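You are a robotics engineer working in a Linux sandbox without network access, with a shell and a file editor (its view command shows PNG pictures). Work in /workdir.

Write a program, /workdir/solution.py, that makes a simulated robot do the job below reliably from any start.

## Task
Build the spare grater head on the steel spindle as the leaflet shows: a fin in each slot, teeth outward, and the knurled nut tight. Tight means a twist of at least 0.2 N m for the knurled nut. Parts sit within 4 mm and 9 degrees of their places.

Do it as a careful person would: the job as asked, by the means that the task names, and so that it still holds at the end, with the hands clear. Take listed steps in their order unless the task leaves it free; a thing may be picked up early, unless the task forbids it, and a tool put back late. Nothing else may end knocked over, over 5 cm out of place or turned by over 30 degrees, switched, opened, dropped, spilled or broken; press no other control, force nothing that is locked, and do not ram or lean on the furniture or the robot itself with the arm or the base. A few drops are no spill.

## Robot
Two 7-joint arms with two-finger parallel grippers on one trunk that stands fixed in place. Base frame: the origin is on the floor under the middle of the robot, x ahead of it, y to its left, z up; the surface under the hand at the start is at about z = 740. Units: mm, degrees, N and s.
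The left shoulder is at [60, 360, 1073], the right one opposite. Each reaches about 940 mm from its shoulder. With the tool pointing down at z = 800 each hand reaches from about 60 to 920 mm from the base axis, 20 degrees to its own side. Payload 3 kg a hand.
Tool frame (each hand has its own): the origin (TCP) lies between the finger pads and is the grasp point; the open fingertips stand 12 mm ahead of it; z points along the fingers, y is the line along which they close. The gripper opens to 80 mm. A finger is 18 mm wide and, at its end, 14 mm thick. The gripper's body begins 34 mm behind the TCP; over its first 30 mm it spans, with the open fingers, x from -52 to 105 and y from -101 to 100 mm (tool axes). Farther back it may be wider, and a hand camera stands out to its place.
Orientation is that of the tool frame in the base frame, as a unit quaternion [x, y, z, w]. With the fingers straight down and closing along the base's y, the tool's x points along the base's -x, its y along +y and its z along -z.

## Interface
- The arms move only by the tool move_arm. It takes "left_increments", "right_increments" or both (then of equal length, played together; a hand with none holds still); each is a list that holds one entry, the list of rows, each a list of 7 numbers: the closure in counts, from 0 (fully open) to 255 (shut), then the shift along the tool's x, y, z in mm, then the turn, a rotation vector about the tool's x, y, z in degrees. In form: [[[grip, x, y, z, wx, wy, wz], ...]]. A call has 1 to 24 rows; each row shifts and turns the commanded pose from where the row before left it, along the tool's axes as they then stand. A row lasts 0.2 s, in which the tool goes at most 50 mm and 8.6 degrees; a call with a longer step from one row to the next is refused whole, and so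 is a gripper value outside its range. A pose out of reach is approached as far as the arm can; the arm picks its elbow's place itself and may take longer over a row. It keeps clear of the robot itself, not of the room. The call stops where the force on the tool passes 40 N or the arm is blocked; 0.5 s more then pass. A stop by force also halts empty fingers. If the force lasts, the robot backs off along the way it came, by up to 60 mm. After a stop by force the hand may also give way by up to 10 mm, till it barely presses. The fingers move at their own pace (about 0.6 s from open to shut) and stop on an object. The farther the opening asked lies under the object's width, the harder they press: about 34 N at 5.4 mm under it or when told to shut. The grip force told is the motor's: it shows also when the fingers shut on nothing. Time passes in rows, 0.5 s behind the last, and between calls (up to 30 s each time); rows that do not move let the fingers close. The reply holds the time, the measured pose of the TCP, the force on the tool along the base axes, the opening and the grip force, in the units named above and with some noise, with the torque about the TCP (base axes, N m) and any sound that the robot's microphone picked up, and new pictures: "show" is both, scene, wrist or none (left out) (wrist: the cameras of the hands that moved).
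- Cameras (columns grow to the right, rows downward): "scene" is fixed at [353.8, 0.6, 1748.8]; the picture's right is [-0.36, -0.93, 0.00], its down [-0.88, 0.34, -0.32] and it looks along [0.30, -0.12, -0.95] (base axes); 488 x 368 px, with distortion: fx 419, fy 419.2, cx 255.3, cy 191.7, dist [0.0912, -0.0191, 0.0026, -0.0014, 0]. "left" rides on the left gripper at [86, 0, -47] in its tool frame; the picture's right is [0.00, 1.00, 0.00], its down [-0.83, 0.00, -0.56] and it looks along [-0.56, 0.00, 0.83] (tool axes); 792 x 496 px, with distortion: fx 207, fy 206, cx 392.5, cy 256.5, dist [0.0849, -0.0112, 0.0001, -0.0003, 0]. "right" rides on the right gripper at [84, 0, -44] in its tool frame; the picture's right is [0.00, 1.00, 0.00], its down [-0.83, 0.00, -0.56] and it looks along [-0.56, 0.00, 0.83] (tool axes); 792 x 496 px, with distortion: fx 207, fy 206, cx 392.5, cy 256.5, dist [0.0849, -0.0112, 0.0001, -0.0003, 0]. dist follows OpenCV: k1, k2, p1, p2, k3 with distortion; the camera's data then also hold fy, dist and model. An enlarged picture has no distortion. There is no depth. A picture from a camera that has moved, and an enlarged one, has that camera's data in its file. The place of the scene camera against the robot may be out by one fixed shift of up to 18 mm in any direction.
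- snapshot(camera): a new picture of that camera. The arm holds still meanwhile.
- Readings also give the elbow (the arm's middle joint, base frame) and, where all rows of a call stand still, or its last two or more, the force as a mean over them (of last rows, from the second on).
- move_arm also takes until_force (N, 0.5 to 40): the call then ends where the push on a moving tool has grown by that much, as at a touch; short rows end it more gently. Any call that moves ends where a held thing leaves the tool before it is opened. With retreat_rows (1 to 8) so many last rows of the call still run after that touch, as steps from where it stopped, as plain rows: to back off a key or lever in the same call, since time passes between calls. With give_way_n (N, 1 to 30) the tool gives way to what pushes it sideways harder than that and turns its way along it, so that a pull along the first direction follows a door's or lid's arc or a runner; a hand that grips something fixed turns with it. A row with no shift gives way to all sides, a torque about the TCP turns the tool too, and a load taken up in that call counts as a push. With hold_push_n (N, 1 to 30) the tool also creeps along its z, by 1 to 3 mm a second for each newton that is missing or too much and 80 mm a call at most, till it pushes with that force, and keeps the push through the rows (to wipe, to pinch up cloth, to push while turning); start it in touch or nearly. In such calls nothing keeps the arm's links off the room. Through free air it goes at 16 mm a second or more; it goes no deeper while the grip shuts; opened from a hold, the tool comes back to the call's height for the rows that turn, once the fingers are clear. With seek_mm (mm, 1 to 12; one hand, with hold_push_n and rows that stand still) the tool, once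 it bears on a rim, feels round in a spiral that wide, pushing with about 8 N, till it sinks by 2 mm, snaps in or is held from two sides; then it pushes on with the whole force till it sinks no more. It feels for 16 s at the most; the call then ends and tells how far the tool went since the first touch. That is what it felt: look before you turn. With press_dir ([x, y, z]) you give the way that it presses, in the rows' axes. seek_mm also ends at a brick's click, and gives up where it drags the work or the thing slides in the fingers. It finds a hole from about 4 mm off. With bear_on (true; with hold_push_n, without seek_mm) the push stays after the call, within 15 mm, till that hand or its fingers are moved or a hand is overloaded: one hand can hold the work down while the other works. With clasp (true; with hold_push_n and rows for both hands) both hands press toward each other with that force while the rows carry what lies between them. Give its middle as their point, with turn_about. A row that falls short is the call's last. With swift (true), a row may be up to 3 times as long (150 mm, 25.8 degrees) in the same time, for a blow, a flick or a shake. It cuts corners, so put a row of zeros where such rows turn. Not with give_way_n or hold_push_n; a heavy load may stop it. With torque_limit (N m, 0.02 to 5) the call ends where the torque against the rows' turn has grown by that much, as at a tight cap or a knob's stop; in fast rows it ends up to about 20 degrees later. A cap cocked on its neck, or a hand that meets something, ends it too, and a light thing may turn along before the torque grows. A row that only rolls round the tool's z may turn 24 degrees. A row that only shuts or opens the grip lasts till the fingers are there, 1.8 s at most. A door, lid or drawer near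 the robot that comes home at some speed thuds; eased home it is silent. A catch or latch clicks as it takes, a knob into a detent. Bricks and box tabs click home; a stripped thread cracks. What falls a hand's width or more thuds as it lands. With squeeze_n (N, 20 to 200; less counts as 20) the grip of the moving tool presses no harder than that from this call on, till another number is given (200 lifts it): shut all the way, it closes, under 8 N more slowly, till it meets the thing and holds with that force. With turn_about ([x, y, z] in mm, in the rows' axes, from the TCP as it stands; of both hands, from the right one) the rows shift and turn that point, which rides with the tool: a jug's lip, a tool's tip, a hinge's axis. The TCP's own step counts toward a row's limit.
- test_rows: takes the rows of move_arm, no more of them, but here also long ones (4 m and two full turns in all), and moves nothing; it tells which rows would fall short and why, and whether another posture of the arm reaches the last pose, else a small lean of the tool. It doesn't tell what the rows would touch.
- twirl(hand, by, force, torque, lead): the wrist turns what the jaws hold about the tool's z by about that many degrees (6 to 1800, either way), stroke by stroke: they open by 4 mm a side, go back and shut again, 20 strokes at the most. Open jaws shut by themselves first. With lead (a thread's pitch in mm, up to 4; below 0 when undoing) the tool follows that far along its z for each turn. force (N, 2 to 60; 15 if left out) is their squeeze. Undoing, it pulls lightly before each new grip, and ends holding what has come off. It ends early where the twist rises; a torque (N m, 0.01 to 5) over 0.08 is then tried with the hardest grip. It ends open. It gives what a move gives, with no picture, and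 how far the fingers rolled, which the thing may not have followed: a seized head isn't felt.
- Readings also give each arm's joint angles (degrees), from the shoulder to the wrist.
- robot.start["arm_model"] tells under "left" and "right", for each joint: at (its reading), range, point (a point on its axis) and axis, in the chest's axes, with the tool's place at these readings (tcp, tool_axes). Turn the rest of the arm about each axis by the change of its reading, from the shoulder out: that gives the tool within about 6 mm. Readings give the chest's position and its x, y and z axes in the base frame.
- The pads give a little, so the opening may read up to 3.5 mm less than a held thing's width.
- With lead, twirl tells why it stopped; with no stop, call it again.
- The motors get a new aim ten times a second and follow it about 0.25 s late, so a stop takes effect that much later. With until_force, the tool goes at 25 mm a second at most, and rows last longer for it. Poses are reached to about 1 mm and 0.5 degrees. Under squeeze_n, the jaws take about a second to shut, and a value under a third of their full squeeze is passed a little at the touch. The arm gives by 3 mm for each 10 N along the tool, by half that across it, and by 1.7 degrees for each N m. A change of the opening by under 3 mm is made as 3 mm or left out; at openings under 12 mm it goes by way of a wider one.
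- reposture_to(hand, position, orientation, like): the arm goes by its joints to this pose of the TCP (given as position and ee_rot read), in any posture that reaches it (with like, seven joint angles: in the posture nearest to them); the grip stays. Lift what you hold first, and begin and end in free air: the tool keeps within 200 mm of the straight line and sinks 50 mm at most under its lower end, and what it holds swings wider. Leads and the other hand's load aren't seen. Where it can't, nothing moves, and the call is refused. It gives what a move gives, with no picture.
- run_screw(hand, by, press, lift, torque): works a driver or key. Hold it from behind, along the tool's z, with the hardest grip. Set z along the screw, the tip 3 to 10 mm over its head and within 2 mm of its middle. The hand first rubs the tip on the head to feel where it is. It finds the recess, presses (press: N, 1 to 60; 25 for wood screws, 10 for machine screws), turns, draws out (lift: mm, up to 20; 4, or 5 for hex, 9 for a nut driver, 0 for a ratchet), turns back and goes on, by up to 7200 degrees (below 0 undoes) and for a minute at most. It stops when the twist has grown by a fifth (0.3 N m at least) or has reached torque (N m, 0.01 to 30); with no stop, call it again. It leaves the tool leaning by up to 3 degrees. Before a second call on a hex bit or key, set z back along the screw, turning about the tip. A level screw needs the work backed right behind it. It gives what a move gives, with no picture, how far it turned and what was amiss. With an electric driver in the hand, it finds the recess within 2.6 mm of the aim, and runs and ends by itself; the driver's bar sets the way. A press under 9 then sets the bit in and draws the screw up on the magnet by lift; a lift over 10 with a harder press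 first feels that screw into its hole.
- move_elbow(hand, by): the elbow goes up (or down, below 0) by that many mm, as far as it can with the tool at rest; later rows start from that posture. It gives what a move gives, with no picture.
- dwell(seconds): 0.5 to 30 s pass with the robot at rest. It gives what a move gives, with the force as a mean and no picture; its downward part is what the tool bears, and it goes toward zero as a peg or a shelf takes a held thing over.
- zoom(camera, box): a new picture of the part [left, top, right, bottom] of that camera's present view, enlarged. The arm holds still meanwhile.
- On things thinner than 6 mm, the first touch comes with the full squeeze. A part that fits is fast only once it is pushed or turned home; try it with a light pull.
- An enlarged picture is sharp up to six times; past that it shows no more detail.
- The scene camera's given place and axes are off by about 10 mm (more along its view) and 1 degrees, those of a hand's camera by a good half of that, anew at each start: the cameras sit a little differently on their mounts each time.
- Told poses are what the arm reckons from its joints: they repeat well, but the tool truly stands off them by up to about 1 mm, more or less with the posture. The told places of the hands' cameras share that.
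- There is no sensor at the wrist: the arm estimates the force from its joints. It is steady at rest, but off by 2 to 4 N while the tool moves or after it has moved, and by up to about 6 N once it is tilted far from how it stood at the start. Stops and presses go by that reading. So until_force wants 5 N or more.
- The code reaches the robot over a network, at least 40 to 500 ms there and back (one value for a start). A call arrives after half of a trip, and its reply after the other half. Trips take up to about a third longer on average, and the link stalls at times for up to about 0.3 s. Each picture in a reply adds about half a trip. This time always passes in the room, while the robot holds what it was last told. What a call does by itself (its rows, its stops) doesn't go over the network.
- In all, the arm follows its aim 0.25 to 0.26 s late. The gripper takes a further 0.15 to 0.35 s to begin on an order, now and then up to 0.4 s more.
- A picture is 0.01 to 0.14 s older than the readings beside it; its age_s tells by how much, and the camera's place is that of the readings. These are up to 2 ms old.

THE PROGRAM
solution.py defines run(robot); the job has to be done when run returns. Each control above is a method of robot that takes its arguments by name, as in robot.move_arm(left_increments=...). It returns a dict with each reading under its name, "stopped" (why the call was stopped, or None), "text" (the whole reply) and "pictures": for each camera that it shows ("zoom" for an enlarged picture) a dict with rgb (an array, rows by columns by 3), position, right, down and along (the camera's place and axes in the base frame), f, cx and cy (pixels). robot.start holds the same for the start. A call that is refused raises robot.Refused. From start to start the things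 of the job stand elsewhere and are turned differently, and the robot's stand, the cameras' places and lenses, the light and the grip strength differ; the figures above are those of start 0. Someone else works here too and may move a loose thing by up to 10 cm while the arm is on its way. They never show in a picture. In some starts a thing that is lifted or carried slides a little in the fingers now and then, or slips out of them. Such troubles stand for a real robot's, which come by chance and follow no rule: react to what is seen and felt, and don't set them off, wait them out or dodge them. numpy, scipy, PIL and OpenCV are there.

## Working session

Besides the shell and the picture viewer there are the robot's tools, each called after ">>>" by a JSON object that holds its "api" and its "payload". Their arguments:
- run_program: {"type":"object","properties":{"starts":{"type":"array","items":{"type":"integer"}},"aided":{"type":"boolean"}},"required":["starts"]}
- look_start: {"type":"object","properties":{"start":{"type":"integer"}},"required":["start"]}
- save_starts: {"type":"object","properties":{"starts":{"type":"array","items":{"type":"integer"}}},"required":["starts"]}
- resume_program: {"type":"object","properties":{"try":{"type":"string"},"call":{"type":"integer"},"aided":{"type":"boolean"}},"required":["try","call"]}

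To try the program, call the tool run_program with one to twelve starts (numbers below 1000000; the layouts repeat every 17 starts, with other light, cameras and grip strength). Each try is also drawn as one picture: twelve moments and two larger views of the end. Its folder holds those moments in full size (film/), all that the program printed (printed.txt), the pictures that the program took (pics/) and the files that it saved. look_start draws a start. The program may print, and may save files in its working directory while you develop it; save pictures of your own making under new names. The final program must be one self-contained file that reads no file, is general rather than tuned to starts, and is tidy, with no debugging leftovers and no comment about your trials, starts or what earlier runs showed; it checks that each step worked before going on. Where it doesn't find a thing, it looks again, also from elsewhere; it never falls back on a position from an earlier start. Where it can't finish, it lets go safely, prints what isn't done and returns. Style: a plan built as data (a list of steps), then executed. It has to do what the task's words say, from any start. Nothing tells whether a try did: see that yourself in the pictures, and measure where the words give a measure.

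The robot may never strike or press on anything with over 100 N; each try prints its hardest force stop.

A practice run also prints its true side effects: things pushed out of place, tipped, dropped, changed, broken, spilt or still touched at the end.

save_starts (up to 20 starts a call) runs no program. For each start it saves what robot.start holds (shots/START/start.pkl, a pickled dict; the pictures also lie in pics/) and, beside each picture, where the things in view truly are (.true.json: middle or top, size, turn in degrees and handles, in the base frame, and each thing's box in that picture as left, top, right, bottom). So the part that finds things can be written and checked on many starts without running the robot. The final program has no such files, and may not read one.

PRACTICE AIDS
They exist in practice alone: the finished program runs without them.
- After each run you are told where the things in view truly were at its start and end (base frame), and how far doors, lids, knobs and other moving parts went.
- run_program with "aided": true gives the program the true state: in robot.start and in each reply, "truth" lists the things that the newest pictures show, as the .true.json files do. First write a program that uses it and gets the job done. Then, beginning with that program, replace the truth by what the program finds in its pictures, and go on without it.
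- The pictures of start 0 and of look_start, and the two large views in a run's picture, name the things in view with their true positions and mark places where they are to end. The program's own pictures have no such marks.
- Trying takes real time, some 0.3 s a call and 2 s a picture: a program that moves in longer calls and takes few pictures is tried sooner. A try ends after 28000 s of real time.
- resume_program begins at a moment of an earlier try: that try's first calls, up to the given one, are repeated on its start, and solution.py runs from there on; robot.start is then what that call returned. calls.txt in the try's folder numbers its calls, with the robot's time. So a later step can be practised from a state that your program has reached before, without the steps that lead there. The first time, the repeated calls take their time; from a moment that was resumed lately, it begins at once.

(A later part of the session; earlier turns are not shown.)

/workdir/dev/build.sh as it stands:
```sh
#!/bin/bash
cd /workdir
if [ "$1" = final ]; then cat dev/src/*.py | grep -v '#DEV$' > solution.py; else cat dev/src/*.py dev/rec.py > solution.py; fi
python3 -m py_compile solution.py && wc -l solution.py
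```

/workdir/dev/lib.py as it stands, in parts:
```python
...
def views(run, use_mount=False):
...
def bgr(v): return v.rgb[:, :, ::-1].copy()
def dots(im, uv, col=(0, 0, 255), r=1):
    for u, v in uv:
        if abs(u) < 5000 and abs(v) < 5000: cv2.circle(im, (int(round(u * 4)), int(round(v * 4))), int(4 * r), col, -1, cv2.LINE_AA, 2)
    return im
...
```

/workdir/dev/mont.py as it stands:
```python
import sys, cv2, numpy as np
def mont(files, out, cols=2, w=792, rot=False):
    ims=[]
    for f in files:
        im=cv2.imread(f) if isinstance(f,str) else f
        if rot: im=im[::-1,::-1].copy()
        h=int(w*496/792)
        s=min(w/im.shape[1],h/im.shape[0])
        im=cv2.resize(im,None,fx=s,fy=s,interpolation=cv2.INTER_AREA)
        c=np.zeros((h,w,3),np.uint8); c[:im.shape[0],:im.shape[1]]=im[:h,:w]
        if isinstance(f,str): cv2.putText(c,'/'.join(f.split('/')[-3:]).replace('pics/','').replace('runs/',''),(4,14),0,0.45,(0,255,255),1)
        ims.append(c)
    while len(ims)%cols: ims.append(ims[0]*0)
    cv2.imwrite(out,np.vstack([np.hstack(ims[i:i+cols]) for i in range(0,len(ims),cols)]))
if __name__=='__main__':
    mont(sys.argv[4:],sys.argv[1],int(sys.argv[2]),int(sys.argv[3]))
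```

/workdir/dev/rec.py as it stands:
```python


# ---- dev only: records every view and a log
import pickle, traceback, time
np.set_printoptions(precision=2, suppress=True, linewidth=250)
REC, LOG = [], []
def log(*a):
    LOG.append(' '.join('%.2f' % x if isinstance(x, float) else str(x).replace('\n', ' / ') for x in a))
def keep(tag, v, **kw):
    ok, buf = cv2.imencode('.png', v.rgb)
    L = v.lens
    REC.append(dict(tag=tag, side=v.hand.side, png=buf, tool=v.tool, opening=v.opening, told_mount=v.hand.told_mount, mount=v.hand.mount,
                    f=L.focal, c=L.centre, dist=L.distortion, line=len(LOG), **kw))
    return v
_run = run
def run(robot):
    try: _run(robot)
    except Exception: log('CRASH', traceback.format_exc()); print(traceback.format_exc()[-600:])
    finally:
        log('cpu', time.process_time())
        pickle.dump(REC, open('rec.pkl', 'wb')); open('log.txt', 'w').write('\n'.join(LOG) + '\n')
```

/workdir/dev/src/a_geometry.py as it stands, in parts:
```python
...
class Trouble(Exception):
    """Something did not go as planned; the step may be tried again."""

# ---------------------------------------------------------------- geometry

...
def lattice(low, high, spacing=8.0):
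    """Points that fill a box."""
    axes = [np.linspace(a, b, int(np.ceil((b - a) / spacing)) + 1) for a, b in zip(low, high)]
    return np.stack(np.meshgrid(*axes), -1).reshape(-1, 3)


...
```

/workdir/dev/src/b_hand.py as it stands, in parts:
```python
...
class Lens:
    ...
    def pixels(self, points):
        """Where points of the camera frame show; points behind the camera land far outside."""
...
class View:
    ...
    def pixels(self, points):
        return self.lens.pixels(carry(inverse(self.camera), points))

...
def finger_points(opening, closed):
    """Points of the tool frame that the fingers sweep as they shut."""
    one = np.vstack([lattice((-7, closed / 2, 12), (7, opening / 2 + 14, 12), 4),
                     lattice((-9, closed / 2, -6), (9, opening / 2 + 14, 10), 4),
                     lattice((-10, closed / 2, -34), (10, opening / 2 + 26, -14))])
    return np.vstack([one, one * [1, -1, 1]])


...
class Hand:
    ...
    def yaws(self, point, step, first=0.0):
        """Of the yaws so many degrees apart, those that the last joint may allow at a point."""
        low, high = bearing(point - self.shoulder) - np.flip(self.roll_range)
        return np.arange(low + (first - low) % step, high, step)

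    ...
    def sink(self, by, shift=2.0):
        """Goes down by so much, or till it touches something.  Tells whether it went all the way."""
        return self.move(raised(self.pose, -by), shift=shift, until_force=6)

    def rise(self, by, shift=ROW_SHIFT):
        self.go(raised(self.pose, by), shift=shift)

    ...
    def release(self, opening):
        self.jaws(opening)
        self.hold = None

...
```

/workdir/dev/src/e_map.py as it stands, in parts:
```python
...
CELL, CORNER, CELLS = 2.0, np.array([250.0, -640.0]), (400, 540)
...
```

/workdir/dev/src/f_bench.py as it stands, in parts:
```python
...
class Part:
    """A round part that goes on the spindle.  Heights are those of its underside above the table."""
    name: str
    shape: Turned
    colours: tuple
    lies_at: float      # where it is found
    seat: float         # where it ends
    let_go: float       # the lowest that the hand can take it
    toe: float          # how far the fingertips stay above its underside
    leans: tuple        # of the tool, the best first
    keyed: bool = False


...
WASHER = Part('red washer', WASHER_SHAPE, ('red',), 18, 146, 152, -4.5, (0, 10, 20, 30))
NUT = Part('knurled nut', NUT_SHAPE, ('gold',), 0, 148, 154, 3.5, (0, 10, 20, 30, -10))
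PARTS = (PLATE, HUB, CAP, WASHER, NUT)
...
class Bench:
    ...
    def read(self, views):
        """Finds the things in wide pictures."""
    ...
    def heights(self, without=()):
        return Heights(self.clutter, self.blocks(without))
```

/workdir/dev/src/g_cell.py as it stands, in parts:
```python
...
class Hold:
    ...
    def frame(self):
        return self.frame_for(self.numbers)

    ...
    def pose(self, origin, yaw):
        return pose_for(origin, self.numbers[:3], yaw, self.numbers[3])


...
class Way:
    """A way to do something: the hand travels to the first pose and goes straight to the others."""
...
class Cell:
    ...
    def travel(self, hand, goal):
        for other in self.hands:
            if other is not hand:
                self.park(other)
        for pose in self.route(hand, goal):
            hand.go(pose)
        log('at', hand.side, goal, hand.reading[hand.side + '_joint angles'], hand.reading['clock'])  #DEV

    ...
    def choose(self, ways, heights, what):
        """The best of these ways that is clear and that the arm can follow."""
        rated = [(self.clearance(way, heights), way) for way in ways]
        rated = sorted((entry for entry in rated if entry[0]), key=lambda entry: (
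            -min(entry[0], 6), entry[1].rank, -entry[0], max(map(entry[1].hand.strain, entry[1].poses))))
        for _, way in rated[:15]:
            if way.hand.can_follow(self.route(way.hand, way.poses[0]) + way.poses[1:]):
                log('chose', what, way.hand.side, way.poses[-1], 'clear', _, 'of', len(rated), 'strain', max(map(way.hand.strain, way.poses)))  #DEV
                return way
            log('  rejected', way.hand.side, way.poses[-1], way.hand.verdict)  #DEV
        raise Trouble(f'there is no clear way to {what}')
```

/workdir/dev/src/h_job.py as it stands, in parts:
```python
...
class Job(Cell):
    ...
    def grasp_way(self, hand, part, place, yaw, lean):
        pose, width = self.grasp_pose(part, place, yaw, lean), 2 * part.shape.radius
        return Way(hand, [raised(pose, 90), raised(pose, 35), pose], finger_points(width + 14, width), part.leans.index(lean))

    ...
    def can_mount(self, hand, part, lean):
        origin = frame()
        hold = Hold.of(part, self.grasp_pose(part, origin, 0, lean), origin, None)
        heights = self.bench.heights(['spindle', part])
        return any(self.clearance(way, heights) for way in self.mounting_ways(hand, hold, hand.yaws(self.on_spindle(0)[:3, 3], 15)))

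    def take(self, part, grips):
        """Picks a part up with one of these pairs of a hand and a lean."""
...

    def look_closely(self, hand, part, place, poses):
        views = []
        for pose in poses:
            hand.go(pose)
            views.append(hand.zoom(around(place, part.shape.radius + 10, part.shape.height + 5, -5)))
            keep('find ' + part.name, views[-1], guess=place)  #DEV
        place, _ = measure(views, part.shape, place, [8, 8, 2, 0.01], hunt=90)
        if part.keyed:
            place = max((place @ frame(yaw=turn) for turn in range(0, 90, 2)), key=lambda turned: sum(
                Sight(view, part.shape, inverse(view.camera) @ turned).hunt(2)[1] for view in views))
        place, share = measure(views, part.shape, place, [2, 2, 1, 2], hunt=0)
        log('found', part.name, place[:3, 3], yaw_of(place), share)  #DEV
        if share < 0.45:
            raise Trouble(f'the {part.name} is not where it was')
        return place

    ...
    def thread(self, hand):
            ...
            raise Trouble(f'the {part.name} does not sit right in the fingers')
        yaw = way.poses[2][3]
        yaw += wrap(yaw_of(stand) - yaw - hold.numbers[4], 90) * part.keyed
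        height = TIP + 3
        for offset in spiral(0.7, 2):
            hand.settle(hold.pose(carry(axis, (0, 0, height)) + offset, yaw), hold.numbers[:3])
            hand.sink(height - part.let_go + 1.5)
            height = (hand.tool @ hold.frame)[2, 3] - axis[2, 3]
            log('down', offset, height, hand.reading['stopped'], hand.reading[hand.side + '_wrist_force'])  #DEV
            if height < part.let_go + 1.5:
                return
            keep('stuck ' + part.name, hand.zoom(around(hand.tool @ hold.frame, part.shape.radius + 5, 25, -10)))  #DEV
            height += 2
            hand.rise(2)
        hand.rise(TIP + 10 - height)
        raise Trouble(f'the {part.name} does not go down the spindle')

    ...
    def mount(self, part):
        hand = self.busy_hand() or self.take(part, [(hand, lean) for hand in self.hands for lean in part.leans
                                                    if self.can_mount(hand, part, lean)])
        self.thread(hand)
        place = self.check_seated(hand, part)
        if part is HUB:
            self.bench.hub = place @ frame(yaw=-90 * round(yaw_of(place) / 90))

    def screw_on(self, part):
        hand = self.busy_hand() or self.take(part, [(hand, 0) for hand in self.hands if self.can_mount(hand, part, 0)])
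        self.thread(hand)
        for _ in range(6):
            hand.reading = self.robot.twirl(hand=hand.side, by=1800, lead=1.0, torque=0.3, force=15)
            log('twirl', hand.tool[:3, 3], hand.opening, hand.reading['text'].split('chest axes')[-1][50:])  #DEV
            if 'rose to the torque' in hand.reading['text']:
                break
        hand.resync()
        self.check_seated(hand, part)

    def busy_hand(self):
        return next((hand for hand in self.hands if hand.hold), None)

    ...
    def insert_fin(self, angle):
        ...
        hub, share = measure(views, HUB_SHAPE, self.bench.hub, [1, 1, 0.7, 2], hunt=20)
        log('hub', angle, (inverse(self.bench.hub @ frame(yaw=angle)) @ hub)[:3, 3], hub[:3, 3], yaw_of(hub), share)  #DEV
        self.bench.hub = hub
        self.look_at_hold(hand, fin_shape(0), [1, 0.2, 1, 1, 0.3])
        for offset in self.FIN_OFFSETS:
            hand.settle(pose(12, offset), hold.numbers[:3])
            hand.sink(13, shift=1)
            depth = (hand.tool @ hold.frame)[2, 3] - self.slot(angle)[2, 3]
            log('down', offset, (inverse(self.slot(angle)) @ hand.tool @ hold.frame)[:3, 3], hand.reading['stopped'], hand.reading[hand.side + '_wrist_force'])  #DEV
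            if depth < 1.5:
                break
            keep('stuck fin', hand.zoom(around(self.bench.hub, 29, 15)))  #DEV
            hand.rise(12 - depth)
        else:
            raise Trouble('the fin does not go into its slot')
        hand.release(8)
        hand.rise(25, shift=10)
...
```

```bash
cd /workdir; export OMP_NUM_THREADS=1
python3 - <<'E'
p='dev/src/f_bench.py'; s=open(p).read()
s=s.replace("3.5, (0, 10, 20, 30, -10))","3.5, (0,))")
s=s.replace("    leans: tuple        # of the tool, the best first","    leans: tuple        # of the tool, with which it can go on the spindle")
s=s.rstrip('\n')+'''

    def free_spots(self):
        """Places on the near part of the table, those with the most room round them first."""
        bare = self.heights().widened[..., 0] < self.table + 3
        room = cv2.distanceTransform(bare.astype(np.uint8), cv2.DIST_L2, 5)
        near = max(420, self.places['stand'][0, 3] - 320)
        spots = lattice((near, -330, self.table), (near + 240, 90, self.table), 30)
        return sorted(spots, key=lambda spot: -room[tuple(np.rint((spot[:2] - CORNER) / CELL).astype(int))])[:8]


'''
open(p,'w').write(s)
p='dev/src/a_geometry.py'; s=open(p).read()
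s=s.replace('''# ---------------------------------------------------------------- geometry''','''class NoWay(Trouble):
    """No pose was found that is both clear and in reach."""


# ---------------------------------------------------------------- geometry''')
open(p,'w').write(s)
p='dev/src/g_cell.py'; s=open(p).read()
s=s.replace("raise Trouble(f'there is no clear way","raise NoWay(f'there is no clear way")
open(p,'w').write(s)
p='dev/src/h_job.py'; s=open(p).read()
s=s.replace("part.leans.index(lean))","abs(lean))")
s=s.replace('''    def look_closely(''','''    def set_down(self, hand):
        """Puts what a hand holds on a free part of the table."""
        hold = hand.hold
        ways = [Way(hand, [hold.pose(spot + [0, 0, 14], yaw)], np.vstack([finger_points(80, 0), hold.points]), rank, spot)
                for rank, spot in enumerate(self.bench.free_spots()) for yaw in hand.yaws(spot, 30)]
        way = self.choose(ways, self.bench.heights(), 'a free place')
        self.travel(hand, way.poses[0])
        hand.sink(16)
        self.bench.places[hold.thing] = frame(way.thing)
        hand.release(min(80, hand.opening + 16))
        hand.rise(40)

    def fetch(self, part):
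        """Picks a part up so that it can go on the spindle; where that takes more room, shifts it first."""
        grips = [(hand, lean) for hand in self.hands for lean in part.leans if self.can_mount(hand, part, lean)]
        try:
            return self.take(part, grips)
        except NoWay:
            if part.toe < 0:
                raise
        self.set_down(self.take(part, list(product(self.hands, range(-20, 41, 10)))))
        return self.take(part, grips)

    def look_closely(''')
s=s.replace('''        hand = self.busy_hand() or self.take(part, [(hand, lean) for hand in self.hands for lean in part.leans
                                                    if self.can_mount(hand, part, lean)])''','''        hand = self.busy_hand() or self.fetch(part)''')
s=s.replace("self.take(part, [(hand, 0) for hand in self.hands if self.can_mount(hand, part, 0)])","self.fetch(part)")
s=s.replace("height, hand.reading['stopped'], hand","height, bool(hand.reading['stopped']), hand").replace("[:3, 3], hand.reading['stopped'], hand","[:3, 3], bool(hand.reading['stopped']), hand")
open(p,'w').write(s)
E
dev/build.sh
```

```text
1273 solution.py
```

>>> {"api": "run_program", "payload": {"starts": [0,1], "aided": true}}

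```text
start 0: the program ran to its end; ended at 658 s after 493 calls; force stops 0; side effects: none; picture: runs/015_start0/film.png
truly, at the start (base frame, mm): brass back plate middle [775.0, 92.0, 760.0], turned 1.0 degrees; slotted hub middle [469.0, -91.0, 747.0], turned -175.0 degrees; toothed fin middle [596.0, 67.0, 772.0], turned 178.0 degrees; toothed fin middle [595.0, 29.0, 772.0], turned 178.0 degrees; toothed fin middle [593.0, -9.0, 772.0], turned 178.0 degrees; toothed fin middle [591.0, -47.0, 772.0], turned 178.0 degrees; toothed fin middle [590.0, -85.0, 772.0], turned 178.0 degrees; toothed fin middle [588.0, -123.0, 772.0], turned 178.0 degrees; toothed fin middle [587.0, -161.0, 772.0], turned 178.0 degrees; toothed fin middle [585.0, -199.0, 772.0], turned 178.0 degrees; nose cap middle [817.0, 2.0, 749.0], turned -125.0 degrees; fibre washer middle [700.0, 91.0, 759.0], turned 1.0 degrees; knurled nut middle [821.0, -291.0, 750.0], turned -31.0 degrees; steel spindle middle [735.0, -45.0, 825.0], turned -90.0 degrees; fin holder middle [597.0, -66.0, 747.0], turned -92.0 degrees; perforated sleeve middle [645.0, 285.0, 769.0], turned 0.0 degrees
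truly, at the end (base frame, mm): brass back plate middle [735.0, -46.0, 810.0], turned -13.0 degrees; slotted hub middle [735.0, -45.0, 819.0], turned -177.0 degrees; toothed fin middle [753.0, -61.0, 844.0], turned -42.0 degrees; toothed fin middle [720.0, -62.0, 844.0], turned -132.0 degrees; toothed fin middle [719.0, -30.0, 845.0], turned 138.0 degrees; toothed fin middle [752.0, -29.0, 844.0], turned 48.0 degrees; toothed fin middle [735.0, -69.0, 844.0], turned -86.0 degrees; toothed fin middle [712.0, -47.0, 844.0], turned -177.0 degrees; toothed fin middle [734.0, -22.0, 844.0], turned 92.0 degrees; toothed fin middle [760.0, -43.0, 844.0], turned 3.0 degrees; nose cap middle [817.0, 2.0, 749.0], turned -125.0 degrees; fibre washer middle [700.0, 91.0, 759.0], turned 1.0 degrees; knurled nut middle [821.0, -291.0, 750.0], turned -31.0 degrees; steel spindle middle [735.0, -45.0, 825.0], turned -89.0 degrees; head leaflet middle [979.0, -235.0, 873.0], turned -90.0 degrees; steel cup middle [605.0, 395.0, 757.0], turned 0.0 degrees
Could not put on the nose cap: there is no clear way to the nose cap.
Could not put on the nose cap: there is no clear way to the nose cap.
Could not put on the nose cap: there is no clear way to the nose cap.
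Not done: put on the nose cap; put on the red washer; screw the knurled nut tight; take the hands away

start 1: the program ran to its end; ended at 1015 s after 633 calls; force stops 0; side effects: none; picture: runs/015_start1/film.png
truly, at the start (base frame, mm): brass back plate middle [606.0, 74.0, 760.0], turned 10.0 degrees; slotted hub middle [699.0, -168.0, 747.0], turned 116.0 degrees; toothed fin middle [528.0, -59.0, 772.0], turned 178.0 degrees; toothed fin middle [527.0, -97.0, 772.0], turned 178.0 degrees; toothed fin middle [526.0, -135.0, 772.0], turned 178.0 degrees; toothed fin middle [525.0, -173.0, 772.0], turned 178.0 degrees; toothed fin middle [524.0, -211.0, 772.0], turned 178.0 degrees; toothed fin middle [523.0, -249.0, 772.0], turned 178.0 degrees; toothed fin middle [522.0, -287.0, 772.0], turned 178.0 degrees; toothed fin middle [521.0, -325.0, 772.0], turned 178.0 degrees; nose cap middle [398.0, -33.0, 749.0], turned -46.0 degrees; fibre washer middle [532.0, 61.0, 759.0], turned 10.0 degrees; knurled nut middle [683.0, -246.0, 750.0], turned -114.0 degrees; perforated sleeve middle [545.0, 235.0, 769.0], turned 0.0 degrees; washer rest middle [571.0, 68.0, 749.0], turned -80.0 degrees; steel spindle middle [635.0, -95.0, 825.0], turned -90.0 degrees
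truly, at the end (base frame, mm): brass back plate middle [636.0, -95.0, 810.0], turned -18.0 degrees; slotted hub middle [635.0, -95.0, 819.0], turned 172.0 degrees; toothed fin middle [651.0, -113.0, 844.0], turned -53.0 degrees; toothed fin middle [616.0, -107.0, 844.0], turned -143.0 degrees; toothed fin middle [621.0, -77.0, 844.0], turned 127.0 degrees; toothed fin middle [653.0, -80.0, 844.0], turned 37.0 degrees; toothed fin middle [634.0, -119.0, 844.0], turned -98.0 degrees; toothed fin middle [613.0, -90.0, 844.0], turned 172.0 degrees; toothed fin middle [638.0, -73.0, 844.0], turned 82.0 degrees; toothed fin middle [658.0, -96.0, 844.0], turned -8.0 degrees; nose cap middle [635.0, -95.0, 877.0], turned -32.0 degrees; fibre washer middle [635.0, -95.0, 887.0], turned -41.0 degrees; knurled nut middle [635.0, -95.0, 898.0], turned -78.0 degrees; fin holder middle [531.0, -195.0, 747.0], turned -92.0 degrees; steel spindle middle [635.0, -95.0, 825.0], turned -96.0 degrees; steel cup middle [505.0, 345.0, 757.0], turned 0.0 degrees
Could not take the hands away: the right arm was held up: stopped in row 10 (right hand): the arm was blocked (forearm on something outside); the commanded pose is now the measured one.
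Could not take the hands away: the right arm was held up: stopped in row 3 (right hand): the arm was blocked (forearm on something outside); the commanded pose is now the measured one.
Could not take the hands away: the right arm was held up: stopped in row 2 (right hand): the arm was blocked (forearm on something outside); the commanded pose is now the measured one.
Not done: take the hands away
```

```bash
cd /workdir; sed -n '/slotted hub/,$p' runs/015_start1/log.txt | grep -v '^survey' | cut -c1-175 | sed 's/  */ /g' | tail -n +22
```

```text
down [ 0.7 0. -0. ] 86.81 True [1.1, -0.7, -2.8]
down [ 0.35 0.61 -0. ] 76.11 False [0.1, -1.5, -2.6]
seat brass plate [0.23 0.17 1.28] -19.89 0.87
== put on the slotted hub
chose the slotted hub right [ 700. -170. 755.5 -10. 0. ] clear 6 of 6 strain 0.82
at right [ 700. -170. 845.5 -10. 0. ] [16.7, 37.3, -0.1, 99.3, -0.2, 43.4, 26.7] 175.30
found slotted hub [ 698.63 -168.96 740.97] 26.20 0.75
shut 55.20 20.90 [ 0.08 0. 16.03 -0.24 36.07]
chose a free place right [ 420.01 -179.99 770.71 30. -0.24] clear 16 of 84 strain 0.46
at right [ 420.01 -179.99 770.71 30. -0.24] [21.1, 18.9, 3.4, 153.3, -8.4, 7.7, 2.4] 195.70
chose the slotted hub right [ 416.97 -179.47 757.95 170. 38. ] clear 16 of 21 strain 0.41
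at right [ 416.97 -179.47 847.95 170. 38. ] [22.3, 3.0, 5.2, 155.7, -114.6, 24.6, -32.4] 206.90
found slotted hub [ 419.73 -182.12 740.06] 66.39 0.54
shut 55.20 21.20 [ -7.81 0. 15.29 38.21 -103.56]
chose the spindle right [633.15 -95.73 838.52 193.62 38.21] clear 16 of 3 strain 0.74
at right [597.74 -63.15 931.52 193.62 38.21] [19.5, 17.5, 3.4, 124.2, -88.9, 6.3, -84.7] 224.10
tip [-1.63 -1.73 0.16] 0.78
hold [ 0.16 -0.04 -0.49 -0.2 -0.02] 0.92 55.20
down [ 0. 0. -0.] 134.12 True [-2.8, 3.3, 1.4]
down [ 0.7 0. -0. ] 133.88 True [-1.8, 2.4, -0.4]
down [ 0.35 0.61 -0. ] 133.52 True [-3.9, 2.0, -0.6]
down [-0.35 0.61 -0. ] 79.99 False [-3.5, 2.4, 0.3]
seat slotted hub [-2.22 -1.84 0.44] 89.78 0.87
== put a fin in the slot at 0 degrees
chose the slot right [665.66 -96.92 858.12 179.78 0. ] clear 16 of 4 strain 0.80
chose a fin right [ 510.37 -326.4 785. -2. 0. ] clear 16 of 8 strain 0.52
at right [ 510.37 -326.4 860. -2. 0. ] [9.8, 7.0, -5.4, 146.8, 1.7, 26.4, 5.0] 283.40
fin 7 [ 530.26 -193.03 741.39] 178.30 0.89 [-0.02 -0.05 0.09] 0.95
shut 0.90 21.40 [-22.31 0. 40.73 0.23 179.9 ]
at right [666.3 -96.88 907.94 179.88 0.23] [21.4, 29.7, 2.2, 101.5, -1.5, 48.9, -155.8] 305.70
hub 0 [0.97 0.09 0.15] [635.13 -96.71 813.26] -0.50 0.69
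hold [ 0.23 -0.15 0.17 0.08 0.11] 0.26 0.90
MISS [668.5 -96.5 855.9 179.6 0.2] [667.8 -97.1 858.9] [21.0, 34.8, 2.6, 101.3, -2.1, 43.8, -154.9] 0]]
 then [667.8 -97.1 858.9] False
down (0, 0) [ 0.37 -0.08 0.9 ] False [-1.5, 1.6, 2.9]
seat fin [-0. -0.24 0.62] 0.97
== put a fin in the slot at 90 degrees
 rejected left [635.4 -65.21 858.26 -90.5 0. ] left hand would fall short: row 5, 6 (row 5: the arm would meet the other arm; short by 156.0 mm and 0.0 degrees; no clear
 rejected left [635.4 -65.21 859.76 -90.5 3. ] left hand would fall short: row 5, 6 (row 5: the arm would meet the other arm; short by 165.0 mm and 0.0 degrees; no clear
 rejected left [635.4 -65.21 861.26 -90.5 6. ] left hand would fall short: row 5, 6 (row 5: the arm would meet the other arm; short by 173.0 mm and 0.0 degrees; no clear
chose the slot right [635.4 -65.21 862.76 -90.5 9. ] clear 16 of 5 strain 1.00
chose a fin right [ 512.45 -287.54 790.89 -1.7 9. ] clear 16 of 7 strain 0.57
MISS [667.8 -97.1 923.2 179.7 -0. ] [666.8 -97.9 920.4] [22.2, 28.9, 1.3, 100.9, -0.8, 50.1, -155.7] 3, -0.0002, 1.0]]
 then [666.7 -97.5 920.6] True
at right [ 512.45 -287.54 865.89 -1.7 9. ] [24.5, 10.3, -15.5, 139.4, 7.0, 39.7, 5.2] 335.30
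fin 6 [ 530.84 -193.02 741.11] 178.27 0.87 [-0.19 -0.02 0.05] 0.97
MISS [ 513.8 -286.9 816.3 -1.7 9. ] [ 512.6 -286.5 813.5] [23.2, 18.0, -13.3, 138.7, 10.8, 33.1, 2.6] 0]]
 then [ 512.7 -286.6 813.5] True
shut 0.90 20.40 [-28.81 0. 41.57 8.95 180.29]
MISS [ 513.8 -286.9 956.7 -1.7 9. ] [ 512.8 -286.6 953.7] [24.0, -1.1, -15.3, 137.0, 1.6, 52.8, 9.6] .0002, 0.0, 1.0]]
 then [ 512.9 -287. 953.8] False
at right [635.52 -64.72 912.81 -90.79 8.95] [31.4, 25.9, -5.9, 108.4, 15.7, 42.7, 105.3] 358.60
hub 90 [ 0.26 -0.13 0.28] [635.26 -96.45 813.54] -0.85 0.74
hold [-0.05 -0.01 -0.46 -0.15 -0.01] 0.96 0.90
down (0, 0) [-0.33 -0.01 0.36] False [-3.4, 2.8, 4.5]
seat fin [0.04 0.03 0.41] 0.71
== put a fin in the slot at 180 degrees
chose the slot right [603.76 -95.98 858.54 -0.85 0. ] clear 16 of 8 strain 0.72
chose a fin right [ 514.13 -249.55 786.11 -1.73 0. ] clear 16 of 6 strain 0.54
at right [ 514.13 -249.55 861.11 -1.73 0. ] [23.1, 9.2, -9.1, 143.7, 3.5, 27.6, 12.8] 380.10
fin 5 [ 530.59 -193.17 741.28] 178.22 0.94 [-0.18 -0.02 0.07] 0.94
shut 1.20 21.00 [-21.74 0. 41.12 0.35 180.11]
at right [603.77 -95.94 908.79 -0.96 0.35] [31.0, 21.5, -5.3, 114.9, 3.0, 44.2, 24.8] 398.50
hub 180 [ 0.89 -0.76 0.07] [634.39 -95.68 813.61] -0.22 0.38
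hold [ 2.66 -0.13 2.51 0.61 0.11] 0.92 0.90
down (0, 0) [-0.01 0.1 0.44] False [-2.4, 0.4, 1.9]
seat fin [0.03 0.29 0.29] 0.95
== put a fin in the slot at 270 degrees
chose the slot right [ 634.27 -127.18 858.61 89.78 0. ] clear 16 of 8 strain 0.74
chose a fin right [ 515.01 -211.69 786.28 -1.78 0. ] clear 16 of 5 strain 0.56
at right [ 515.01 -211.69 861.28 -1.78 0. ] [25.6, 10.2, -7.2, 141.9, 3.1, 28.0, 17.1] 420.50
fin 4 [ 530.45 -193.71 741.19] 178.24 0.83 [-0.24 -0.02 0.06] 0.86
shut 0.90 21.00 [-21.41 0. 41.74 0. 179.53]
at right [ 634.44 -127.09 909.35 90.26 0. ] [26.7, 23.6, -4.8, 111.4, 2.9, 45.4, -70.1] 440.50
hub 270 [ 0.63 0.04 -0.38] [634.42 -96.31 813.23] -0.12 0.42
hold [ 0.35 -0.26 0.31 0.12 0.23] 0.56 0.90
down (0, 0) [0.42 0.12 0.56] False [-2.8, 0.0, 3.0]
seat fin [ 0.05 -0.62 0.22] 1.00
== put a fin in the slot at 45 degrees
chose the slot right [656.74 -74.09 858.23 224.88 0. ] clear 16 of 8 strain 0.98
chose a fin right [ 516.04 -174.26 786.19 -1.76 0. ] clear 16 of 4 strain 0.57
at right [ 516.04 -174.26 861.19 -1.76 0. ] [36.9, 12.3, -14.1, 139.0, 6.1, 29.4, 19.3] 463.80
fin 3 [ 530.19 -193.64 741.32] 178.23 0.97 [-0.19 -0.03 0.09] 0.96
shut 0.90 21.00 [-21.66 0. 42.05 0.11 179.81]
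at right [656.74 -73.98 909.32 225.08 0.11] [30.4, 29.9, -5.3, 100.9, 3.8, 49.4, -202.2] 488.40
hub 45 [ 0.47 -0.57 -0.04] [635.15 -96.38 813.19] -0.59 0.35
hold [ 0.33 0.18 0.32 0.13 -0.13] 0.00 0.90
down (0, 0) [ 0.32 -0.47 10.67] True [-1.7, 1.0, -0.9]
down (0.9, 0) [1.22 0.61 0.3 ] True [-2.2, 0.4, 0.4]
seat fin [ 0.07 -0.24 0.38] 0.97
== put a fin in the slot at 135 degrees
chose the slot right [613.11 -73.88 858.19 -45.59 0. ] clear 16 of 8 strain 0.75
chose a fin right [ 516.96 -136.2 786.32 -1.77 0. ] clear 16 of 3 strain 0.60
at right [ 516.96 -136.2 861.32 -1.77 0. ] [48.0, 15.1, -21.0, 135.8, 10.8, 30.5, 20.2] 524.80
fin 2 [ 530.35 -193.7 741.32] 178.28 0.95 [-0.21 -0.01 0.01] 0.94
shut 0.90 20.60 [-21.76 0. 41.27 0. 180.15]
at right [612.97 -73.66 908.45 -45.74 0. ] [48.4, 25.7, -22.5, 110.8, 13.7, 45.9, 63.9] 545.10
hub 135 [ 0.65 -0.22 0.28] [634.86 -95.76 813.46] -0.73 0.37
hold [ 2.62 -0.06 2.2 0.52 0.03] 0.88 0.90
down (0, 0) [0.14 0.02 0.54] False [-2.3, 1.5, 1.3]
seat fin [-0.04 0.3 0.48] 0.21
== put a fin in the slot at 225 degrees
chose the slot right [ 612.3 -117.75 858.46 44.27 0. ] clear 16 of 8 strain 0.72
chose a fin right [518.2 -98.29 786.32 -1.72 0. ] clear 16 of 2 strain 0.62
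at right [518.2 -98.29 861.32 -1.72 0. ] [48.1, 17.2, -17.6, 132.1, 10.1, 31.8, 24.3] 568.00
fin 1 [ 530.09 -194.74 741.32] 178.27 0.88 [-0.12 0.01 0.15] 0.92
shut 0.90 21.30 [-20.79 0. 41.92 0. 179.83]
at right [ 612.85 -117.3 909.39 44.44 0. ] [41.0, 22.1, -18.0, 115.3, 9.6, 44.0, -27.3] 586.70
hub 225 [ 0.63 -0.11 0.14] [634.33 -96.12 813.61] -0.35 0.32
hold [ 0.25 -0.22 0.25 0.09 0.15] 0.17 0.90
down (0, 0) [0.53 0.22 0.01] True [-0.8, 2.7, 0.5]
seat fin [0.06 0.08 0.35] 0.95
== put a fin in the slot at 315 degrees
chose the slot right [ 656.46 -118.53 858.61 134.65 0. ] clear 16 of 8 strain 0.78
chose a fin right [519.1 -61.35 786.32 -1.73 0. ] clear 16 of 1 strain 0.65
at right [519.1 -61.35 861.32 -1.73 0. ] [53.2, 20.1, -19.7, 127.8, 12.2, 33.8, 25.9] 610.60
fin 0 [ 529.84 -194.93 741.62] 178.35 0.79 [-0.19 0.02 -0.04] 0.97
shut 0.90 20.70 [-21.44 0. 41.17 0.12 179.71]
at right [ 656.44 -118.36 908.82 134.93 0.12] [35.3, 28.0, -14.6, 105.4, 9.4, 47.9, -119.2] 633.00
hub 315 [ 0.73 -0.16 -0.19] [634.72 -96.75 813.41] -0.27 0.34
hold [-0.31 -0.1 -0.48 -0.07 0.08] 0.98 0.90
down (0, 0) [0.49 0.88 0.72] False [-0.3, 1.9, 0.9]
seat fin [0.04 0. 0.09] 0.97
== put on the nose cap
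chose the nose cap right [400. -34. 754.5 10. 0. ] clear 10 of 249 strain 0.56
at right [400. -34. 844.5 10. 0. ] [58.6, 12.2, -13.8, 143.2, 7.0, 25.2, 28.5] 659.00
found nose cap [396.54 -33.36 742.75] 8.84 0.96
shut 40.00 21.10 [ 0.19 0. 15.35 0.11 -1.48]
chose the spindle right [636.57 -94.84 884.03 30. 0.11] clear 16 of 20 strain 0.78
at right [ 656.64 -129.44 930.03 30. 0.11] [39.2, 26.2, -19.8, 105.7, 11.3, 50.1, -16.4] 676.60
tip [-1.31 -0.52 -0.04] 0.61
hold [-1.64 -0.04 1.83 -0.24 -0.03] 0.89 40.00
down [ 0. 0. -0.] 131.98 True [-0.8, 1.7, -1.2]
down [ 0.7 0. -0. ] 129.17 False [-2.3, -0.1, 2.5]
seat nose cap [-0.83 -0.76 0.16] 28.36 0.85
== put on the red washer
chose the red washer left [532. 64. 765.5 0. 0. ] clear 16 of 36 strain 0.67
at left [532. 64. 855.5 0. 0. ] [14.4, 22.0, 17.0, 125.5, -11.0, 34.0, 39.4] 708.60
found red washer [532.25 61.49 759.93] -0.00 0.98
shut 20.70 20.90 [-0.58 0. 7.47 0.23 -0. ]
 rejected left [636.77 -95.34 900.15 135. 0.23] left hand would fall short: row 7, 8, 9, 10, 11, 12 (row 7: joint 2, 7 at its end (1 is at the shoulder); short by 3.0 mm 
chose the spindle left [635.99 -94.56 900.15 -45. 0.23] clear 16 of 21 strain 0.91
at left [ 607.82 -122.96 922.15 -45. 0.23] [25.5, 43.6, 21.5, 78.8, -16.6, 61.0, 4.6] 730.50
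tip [-0.64 0.55 1.11] 0.74
hold [-0.17 0.04 0.1 -0.15 0. ] 0.97 20.70
down [ 0. 0. -0.] 150.04 False [-0.1, 0.8, 0.5]
seat red washer [-0.73 1.31 1.18] -45.13 0.85
== screw the knurled nut tight
chose the knurled nut right [ 684. -248. 755.5 -20. 0. ] clear 10 of 7 strain 0.78
at right [ 684. -248. 845.5 -20. 0. ] [31.7, 34.7, -22.8, 107.7, 18.9, 41.6, 18.2] 755.40
found knurled nut [ 682.75 -246.39 741.48] -0.17 0.57
shut 26.20 21.00 [-0.13 0. 16.12 -0.06 19.76]
chose the spindle right [636.25 -95.03 910.8 30. -0.06] clear 16 of 20 strain 0.77
at right [ 656.21 -129.69 930.8 30. -0.06] [38.0, 25.7, -18.4, 106.1, 10.0, 49.8, -15.0] 775.20
tip [-1.45 -0.46 0.09] 0.49
hold [-0.65 -0.02 0.65 0.03 0.01] 0.65 26.20
down [ 0. 0. -0.] 154.47 False [-1.9, 1.4, 1.7]
twirl [634.4 -95.7 909.2] 41.40 0]] / fingers rolled: 1040.0 / strokes: 7
twirl [635.2 -95.5 907.1] 41.40 0]] / fingers rolled: 890.0 / strokes: 6
twirl [635.5 -95.3 906.6] 41.20 0]] / fingers rolled: 235.0 / strokes: 4 / stopped: it turns too hard, or the strokes slip, at about 0.28 N m
twirl [635. -95.1 906.3] 40.90 0]] / fingers rolled: 410.0 / strokes: 6 / stopped: the twist at the wrist rose to the torque asked for
seat knurled nut [-0.88 -0.41 1.03] -84.63 0.59
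== take the hands away
TROUBLE take the hands away: the right arm was held up: stopped in row 10 (right hand): the arm was blocked (forearm on something outside); the commanded pose is now the measu
TROUBLE take the hands away: the right arm was held up: stopped in row 3 (right hand): the arm was blocked (forearm on something outside); the commanded pose is now the measur
TROUBLE take the hands away: the right arm was held up: stopped in row 2 (right hand): the arm was blocked (forearm on something outside); the commanded pose is now the measur
cpu 26.99
```

View /workdir/runs/015_start1/film.png

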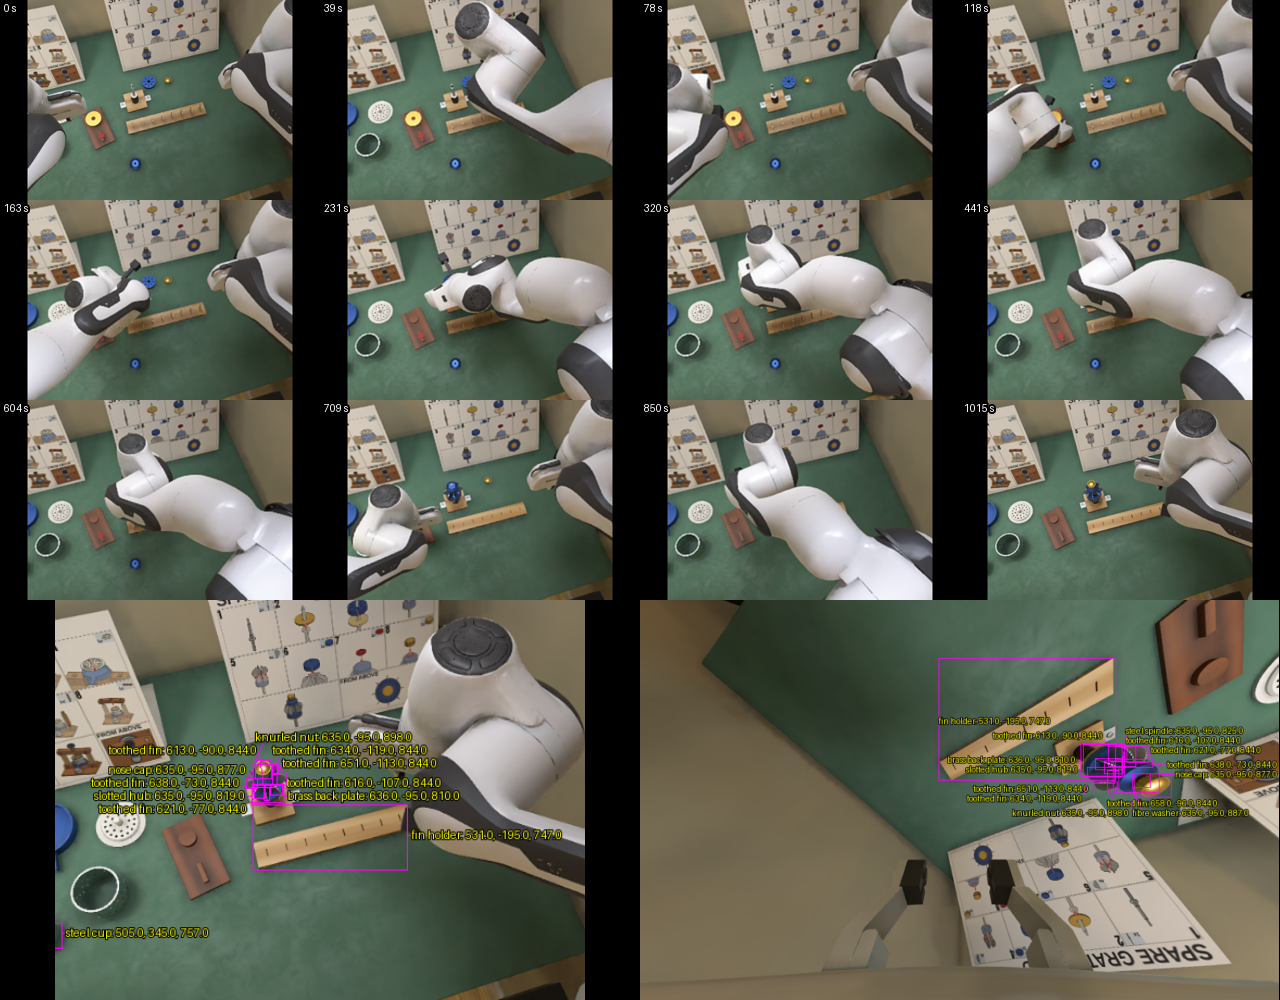

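```bash
cd /workdir; export OMP_NUM_THREADS=1; grep -h -i "short" runs/01[23]*/printed.txt | cut -c1-420 | sort | uniq | head -8; cat > dev/t12.py <<'E'
from lib import *
V,H,T=views('runs/015_start0',True)
ims=[]
t=dict(centre=[979,-235],foot=882.5)
for v in [v for v in V if v.tag=='survey'][:4]:
    im=cv2.resize(bgr(v),None,fx=2,fy=2,interpolation=cv2.INTER_CUBIC)
    for sl,c in ((1.37,(0,0,255)),(1.9,(0,255,0)),(2.75,(255,0,0))):
        P=np.array([[882.5+h/sl,y,740+h] for y in(-25,-445) for h in np.arange(0,266,13.25)]); dots(im,v.pixels(P)*2+.5,c,1.5)
    u=v.pixels(np.array([[930,-25,830.]]))[0]*2
    ims.append(cv2.getRectSubPix(im,(600,450),(float(u[0]),float(u[1]))))
mont(ims,'tmp/m.png',2,800)
E
python3 dev/t12.py; grep -E "^(down|tip|hold|seat|found|hub|chose the [bsn][^l]|MISS)" runs/015_start0/log.txt | cut -c1-120 | sed 's/  */ /g'
```

```text
short left 10
short nose cap
short right 10
chose the brass plate left [779.33 97.54 765.77 150. 38. ] clear 16 of 23 strain 0.84
found brass plate [773.93 93.11 759.63] -0.00 0.84
chose the spindle left [732.45 -42.19 826.45 135. 38.07] clear 16 of 6 strain 0.84
tip [-0.66 0.61 0.39] 0.75
hold [ 0.29 -0.03 0.63 -0.82 0. ] 0.96 57.20
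down [ 0. 0. -0.] 75.69 False [0.4, 1.4, -0.6]
seat brass plate [-1.21 0.31 0.64] -14.84 0.88
found slotted hub [469.15 -90.39 740.47] 4.88 0.69
chose the spindle right [732.15 -44.94 838.51 185.29 38.07] clear 16 of 2 strain 0.79
tip [-0.23 0.28 0.19] 0.34
hold [-0.35 -0.07 -0.63 -0.25 0.15] 0.91 54.70
down [ 0. 0. -0.] 133.98 True [-1.4, -0.8, -1.3]
down [ 0.7 0. -0. ] 79.96 False [-1.1, -1.0, -1.2]
seat slotted hub [ 0.37 -0.02 0.79] 0.16 0.85
MISS [ 549. -131.2 924.6 185.1 37.8] [ 547.9 -131.1 927.6] [16.6, 8.1, 2.7, 136.4, -98.9, 9.0, -70.2] 0.0, 1.0]]
MISS [ 575.4 -199.3 924.6 -2. 0. ] [ 574.3 -199.3 927.5] [17.4, 10.2, 0.0, 128.5, -0.1, 41.7, 19.9] , [0.0001, 0
hub 0 [ 0.72 -0.06 0.24] [736.04 -44.76 813.4 ] -0.01 0.62
hold [ 2.55 0.38 2.32 0.79 -0.25] 0.46 0.70
down (0, 0) [ 0.16 -0.24 0.32] False [0.4, -0.8, 2.2]
seat fin [ 0.12 0.18 -2.04] 0.82
hub 90 [0.47 0.65 0.47] [735.39 -44.29 813.87] 0.50 0.58
hold [-0.2 -0.06 -0.29 0.04 0.04] 0.85 0.70
down (0, 0) [ 0.14 -0.53 0.12] False [-1.2, -0.5, 2.3]
seat fin [ 0.05 -0.42 0.26] 0.67
hub 180 [ 0.47 0.6 -0.21] [734.93 -44.9 813.66] 0.27 0.56
hold [-1.13 -0.19 -1.16 -0.26 0.12] 0.78 0.70
down (0, 0) [-0.21 0.48 -1.04] False [-0.2, -0.6, 1.7]
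seat fin [0.02 0.86 0.23] 0.78
hub 270 [1.18 0.77 0.24] [735.7 -46.07 813.9 ] 1.18 0.53
hold [-0.53 -0.23 -0.52 -0.18 0.17] 0.70 0.70
down (0, 0) [ 0.02 0.21 -0.4 ] False [-0.4, -1.2, 1.5]
seat fin [ 0.14 0.69 -2.84] 0.83
hub 45 [1.69 0.52 0.23] [736.5 -44.5 814.13] 2.45 0.33
hold [-0.42 -0.22 -0.42 -0.14 0.16] 0.69 0.70
down (0, 0) [-0.49 -0.38 -0.17] False [-0.1, -0.5, 2.2]
seat fin [ 0.04 0.26 -0.32] 0.97
hub 135 [ 0.51 1.32 -0.38] [735.23 -45.12 813.74] 1.49 0.40
hold [-0.19 -0.05 -0.24 -0.04 0.05] 0.69 0.70
down (0, 0) [-0.07 -0.65 0.79] False [-1.7, 0.2, 4.6]
seat fin [-0.07 -0.25 1.74] 0.73
hub 225 [ 0.28 0.66 -0.02] [735.51 -45.78 813.73] 1.85 0.37
hold [-0.44 -0.16 -0.46 -0.08 0.1 ] 0.74 0.70
down (0, 0) [-0.63 0.26 0.18] False [-1.5, -0.1, 3.0]
seat fin [0.05 0.42 0.25] 0.94
hub 315 [0.73 0.66 0.28] [736.5 -45.8 814.01] 2.76 0.29
hold [-0.57 -0.14 -0.59 -0.12 0.08] 0.71 0.70
down (0, 0) [ 0.01 -0.32 -0.05] False [-1.2, -0.9, -0.7]
seat fin [ 0.07 0.53 -0.56] 0.95
MISS [ 460. -370. 1100. 0. 0.] [ 459.9 -367.7 1097.9] [5.5, -27.4, -6.0, 142.1, -3.1, 65.1, 1.7] [-0.0001, -0.0001
```

View /workdir/tmp/m.png

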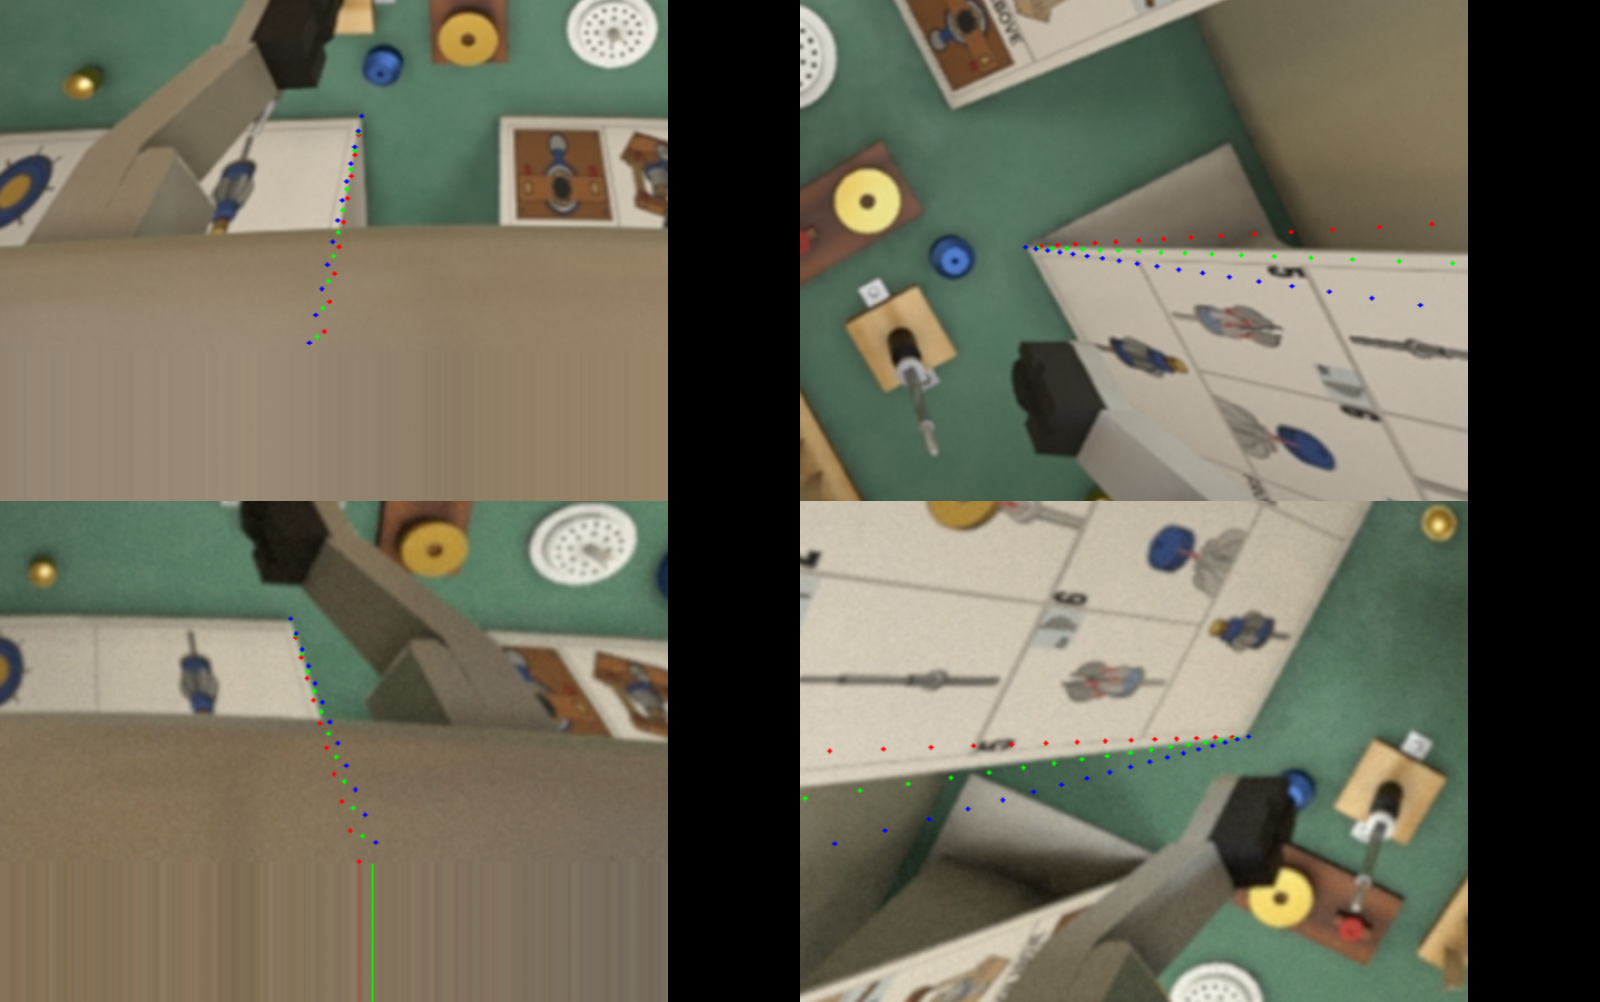

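```bash
cd /workdir; grep -h -A0 "MISS" runs/01[23]*/printed.txt | awk 'length>170' | cut -c100-600 | head -5; grep -rh "short" runs/00[5-9]*/printed.txt runs/01[01]*/printed.txt | cut -c1-500 | head -4; grep -h -A6 "arrived\|def send" dev/src/b_hand.py | head -0
```

```text
  short [692.6  -2.6 950. ] [696.9 -14.2 950.4] [53.1, 36.1, -25.9, 92.8, -5.1, 44.1, 65.9]
  short [692.6  -2.6 872.5] [697.5 -14.6 873.1] [52.7, 43.4, -25.6, 93.5, -2.6, 36.6, 66.4]
  short [ 600. -250. 1000.] [ 673.1 -277.9 1001.3] [20.0, 16.2, -13.3, 108.3, 4.4, 55.7, -11.0]
  short [787.2 -15.2 960. ] [795.   26.1 959.6] [18.1, 69.0, 20.0, 26.6, -14.9, 84.1, -70.1]
```

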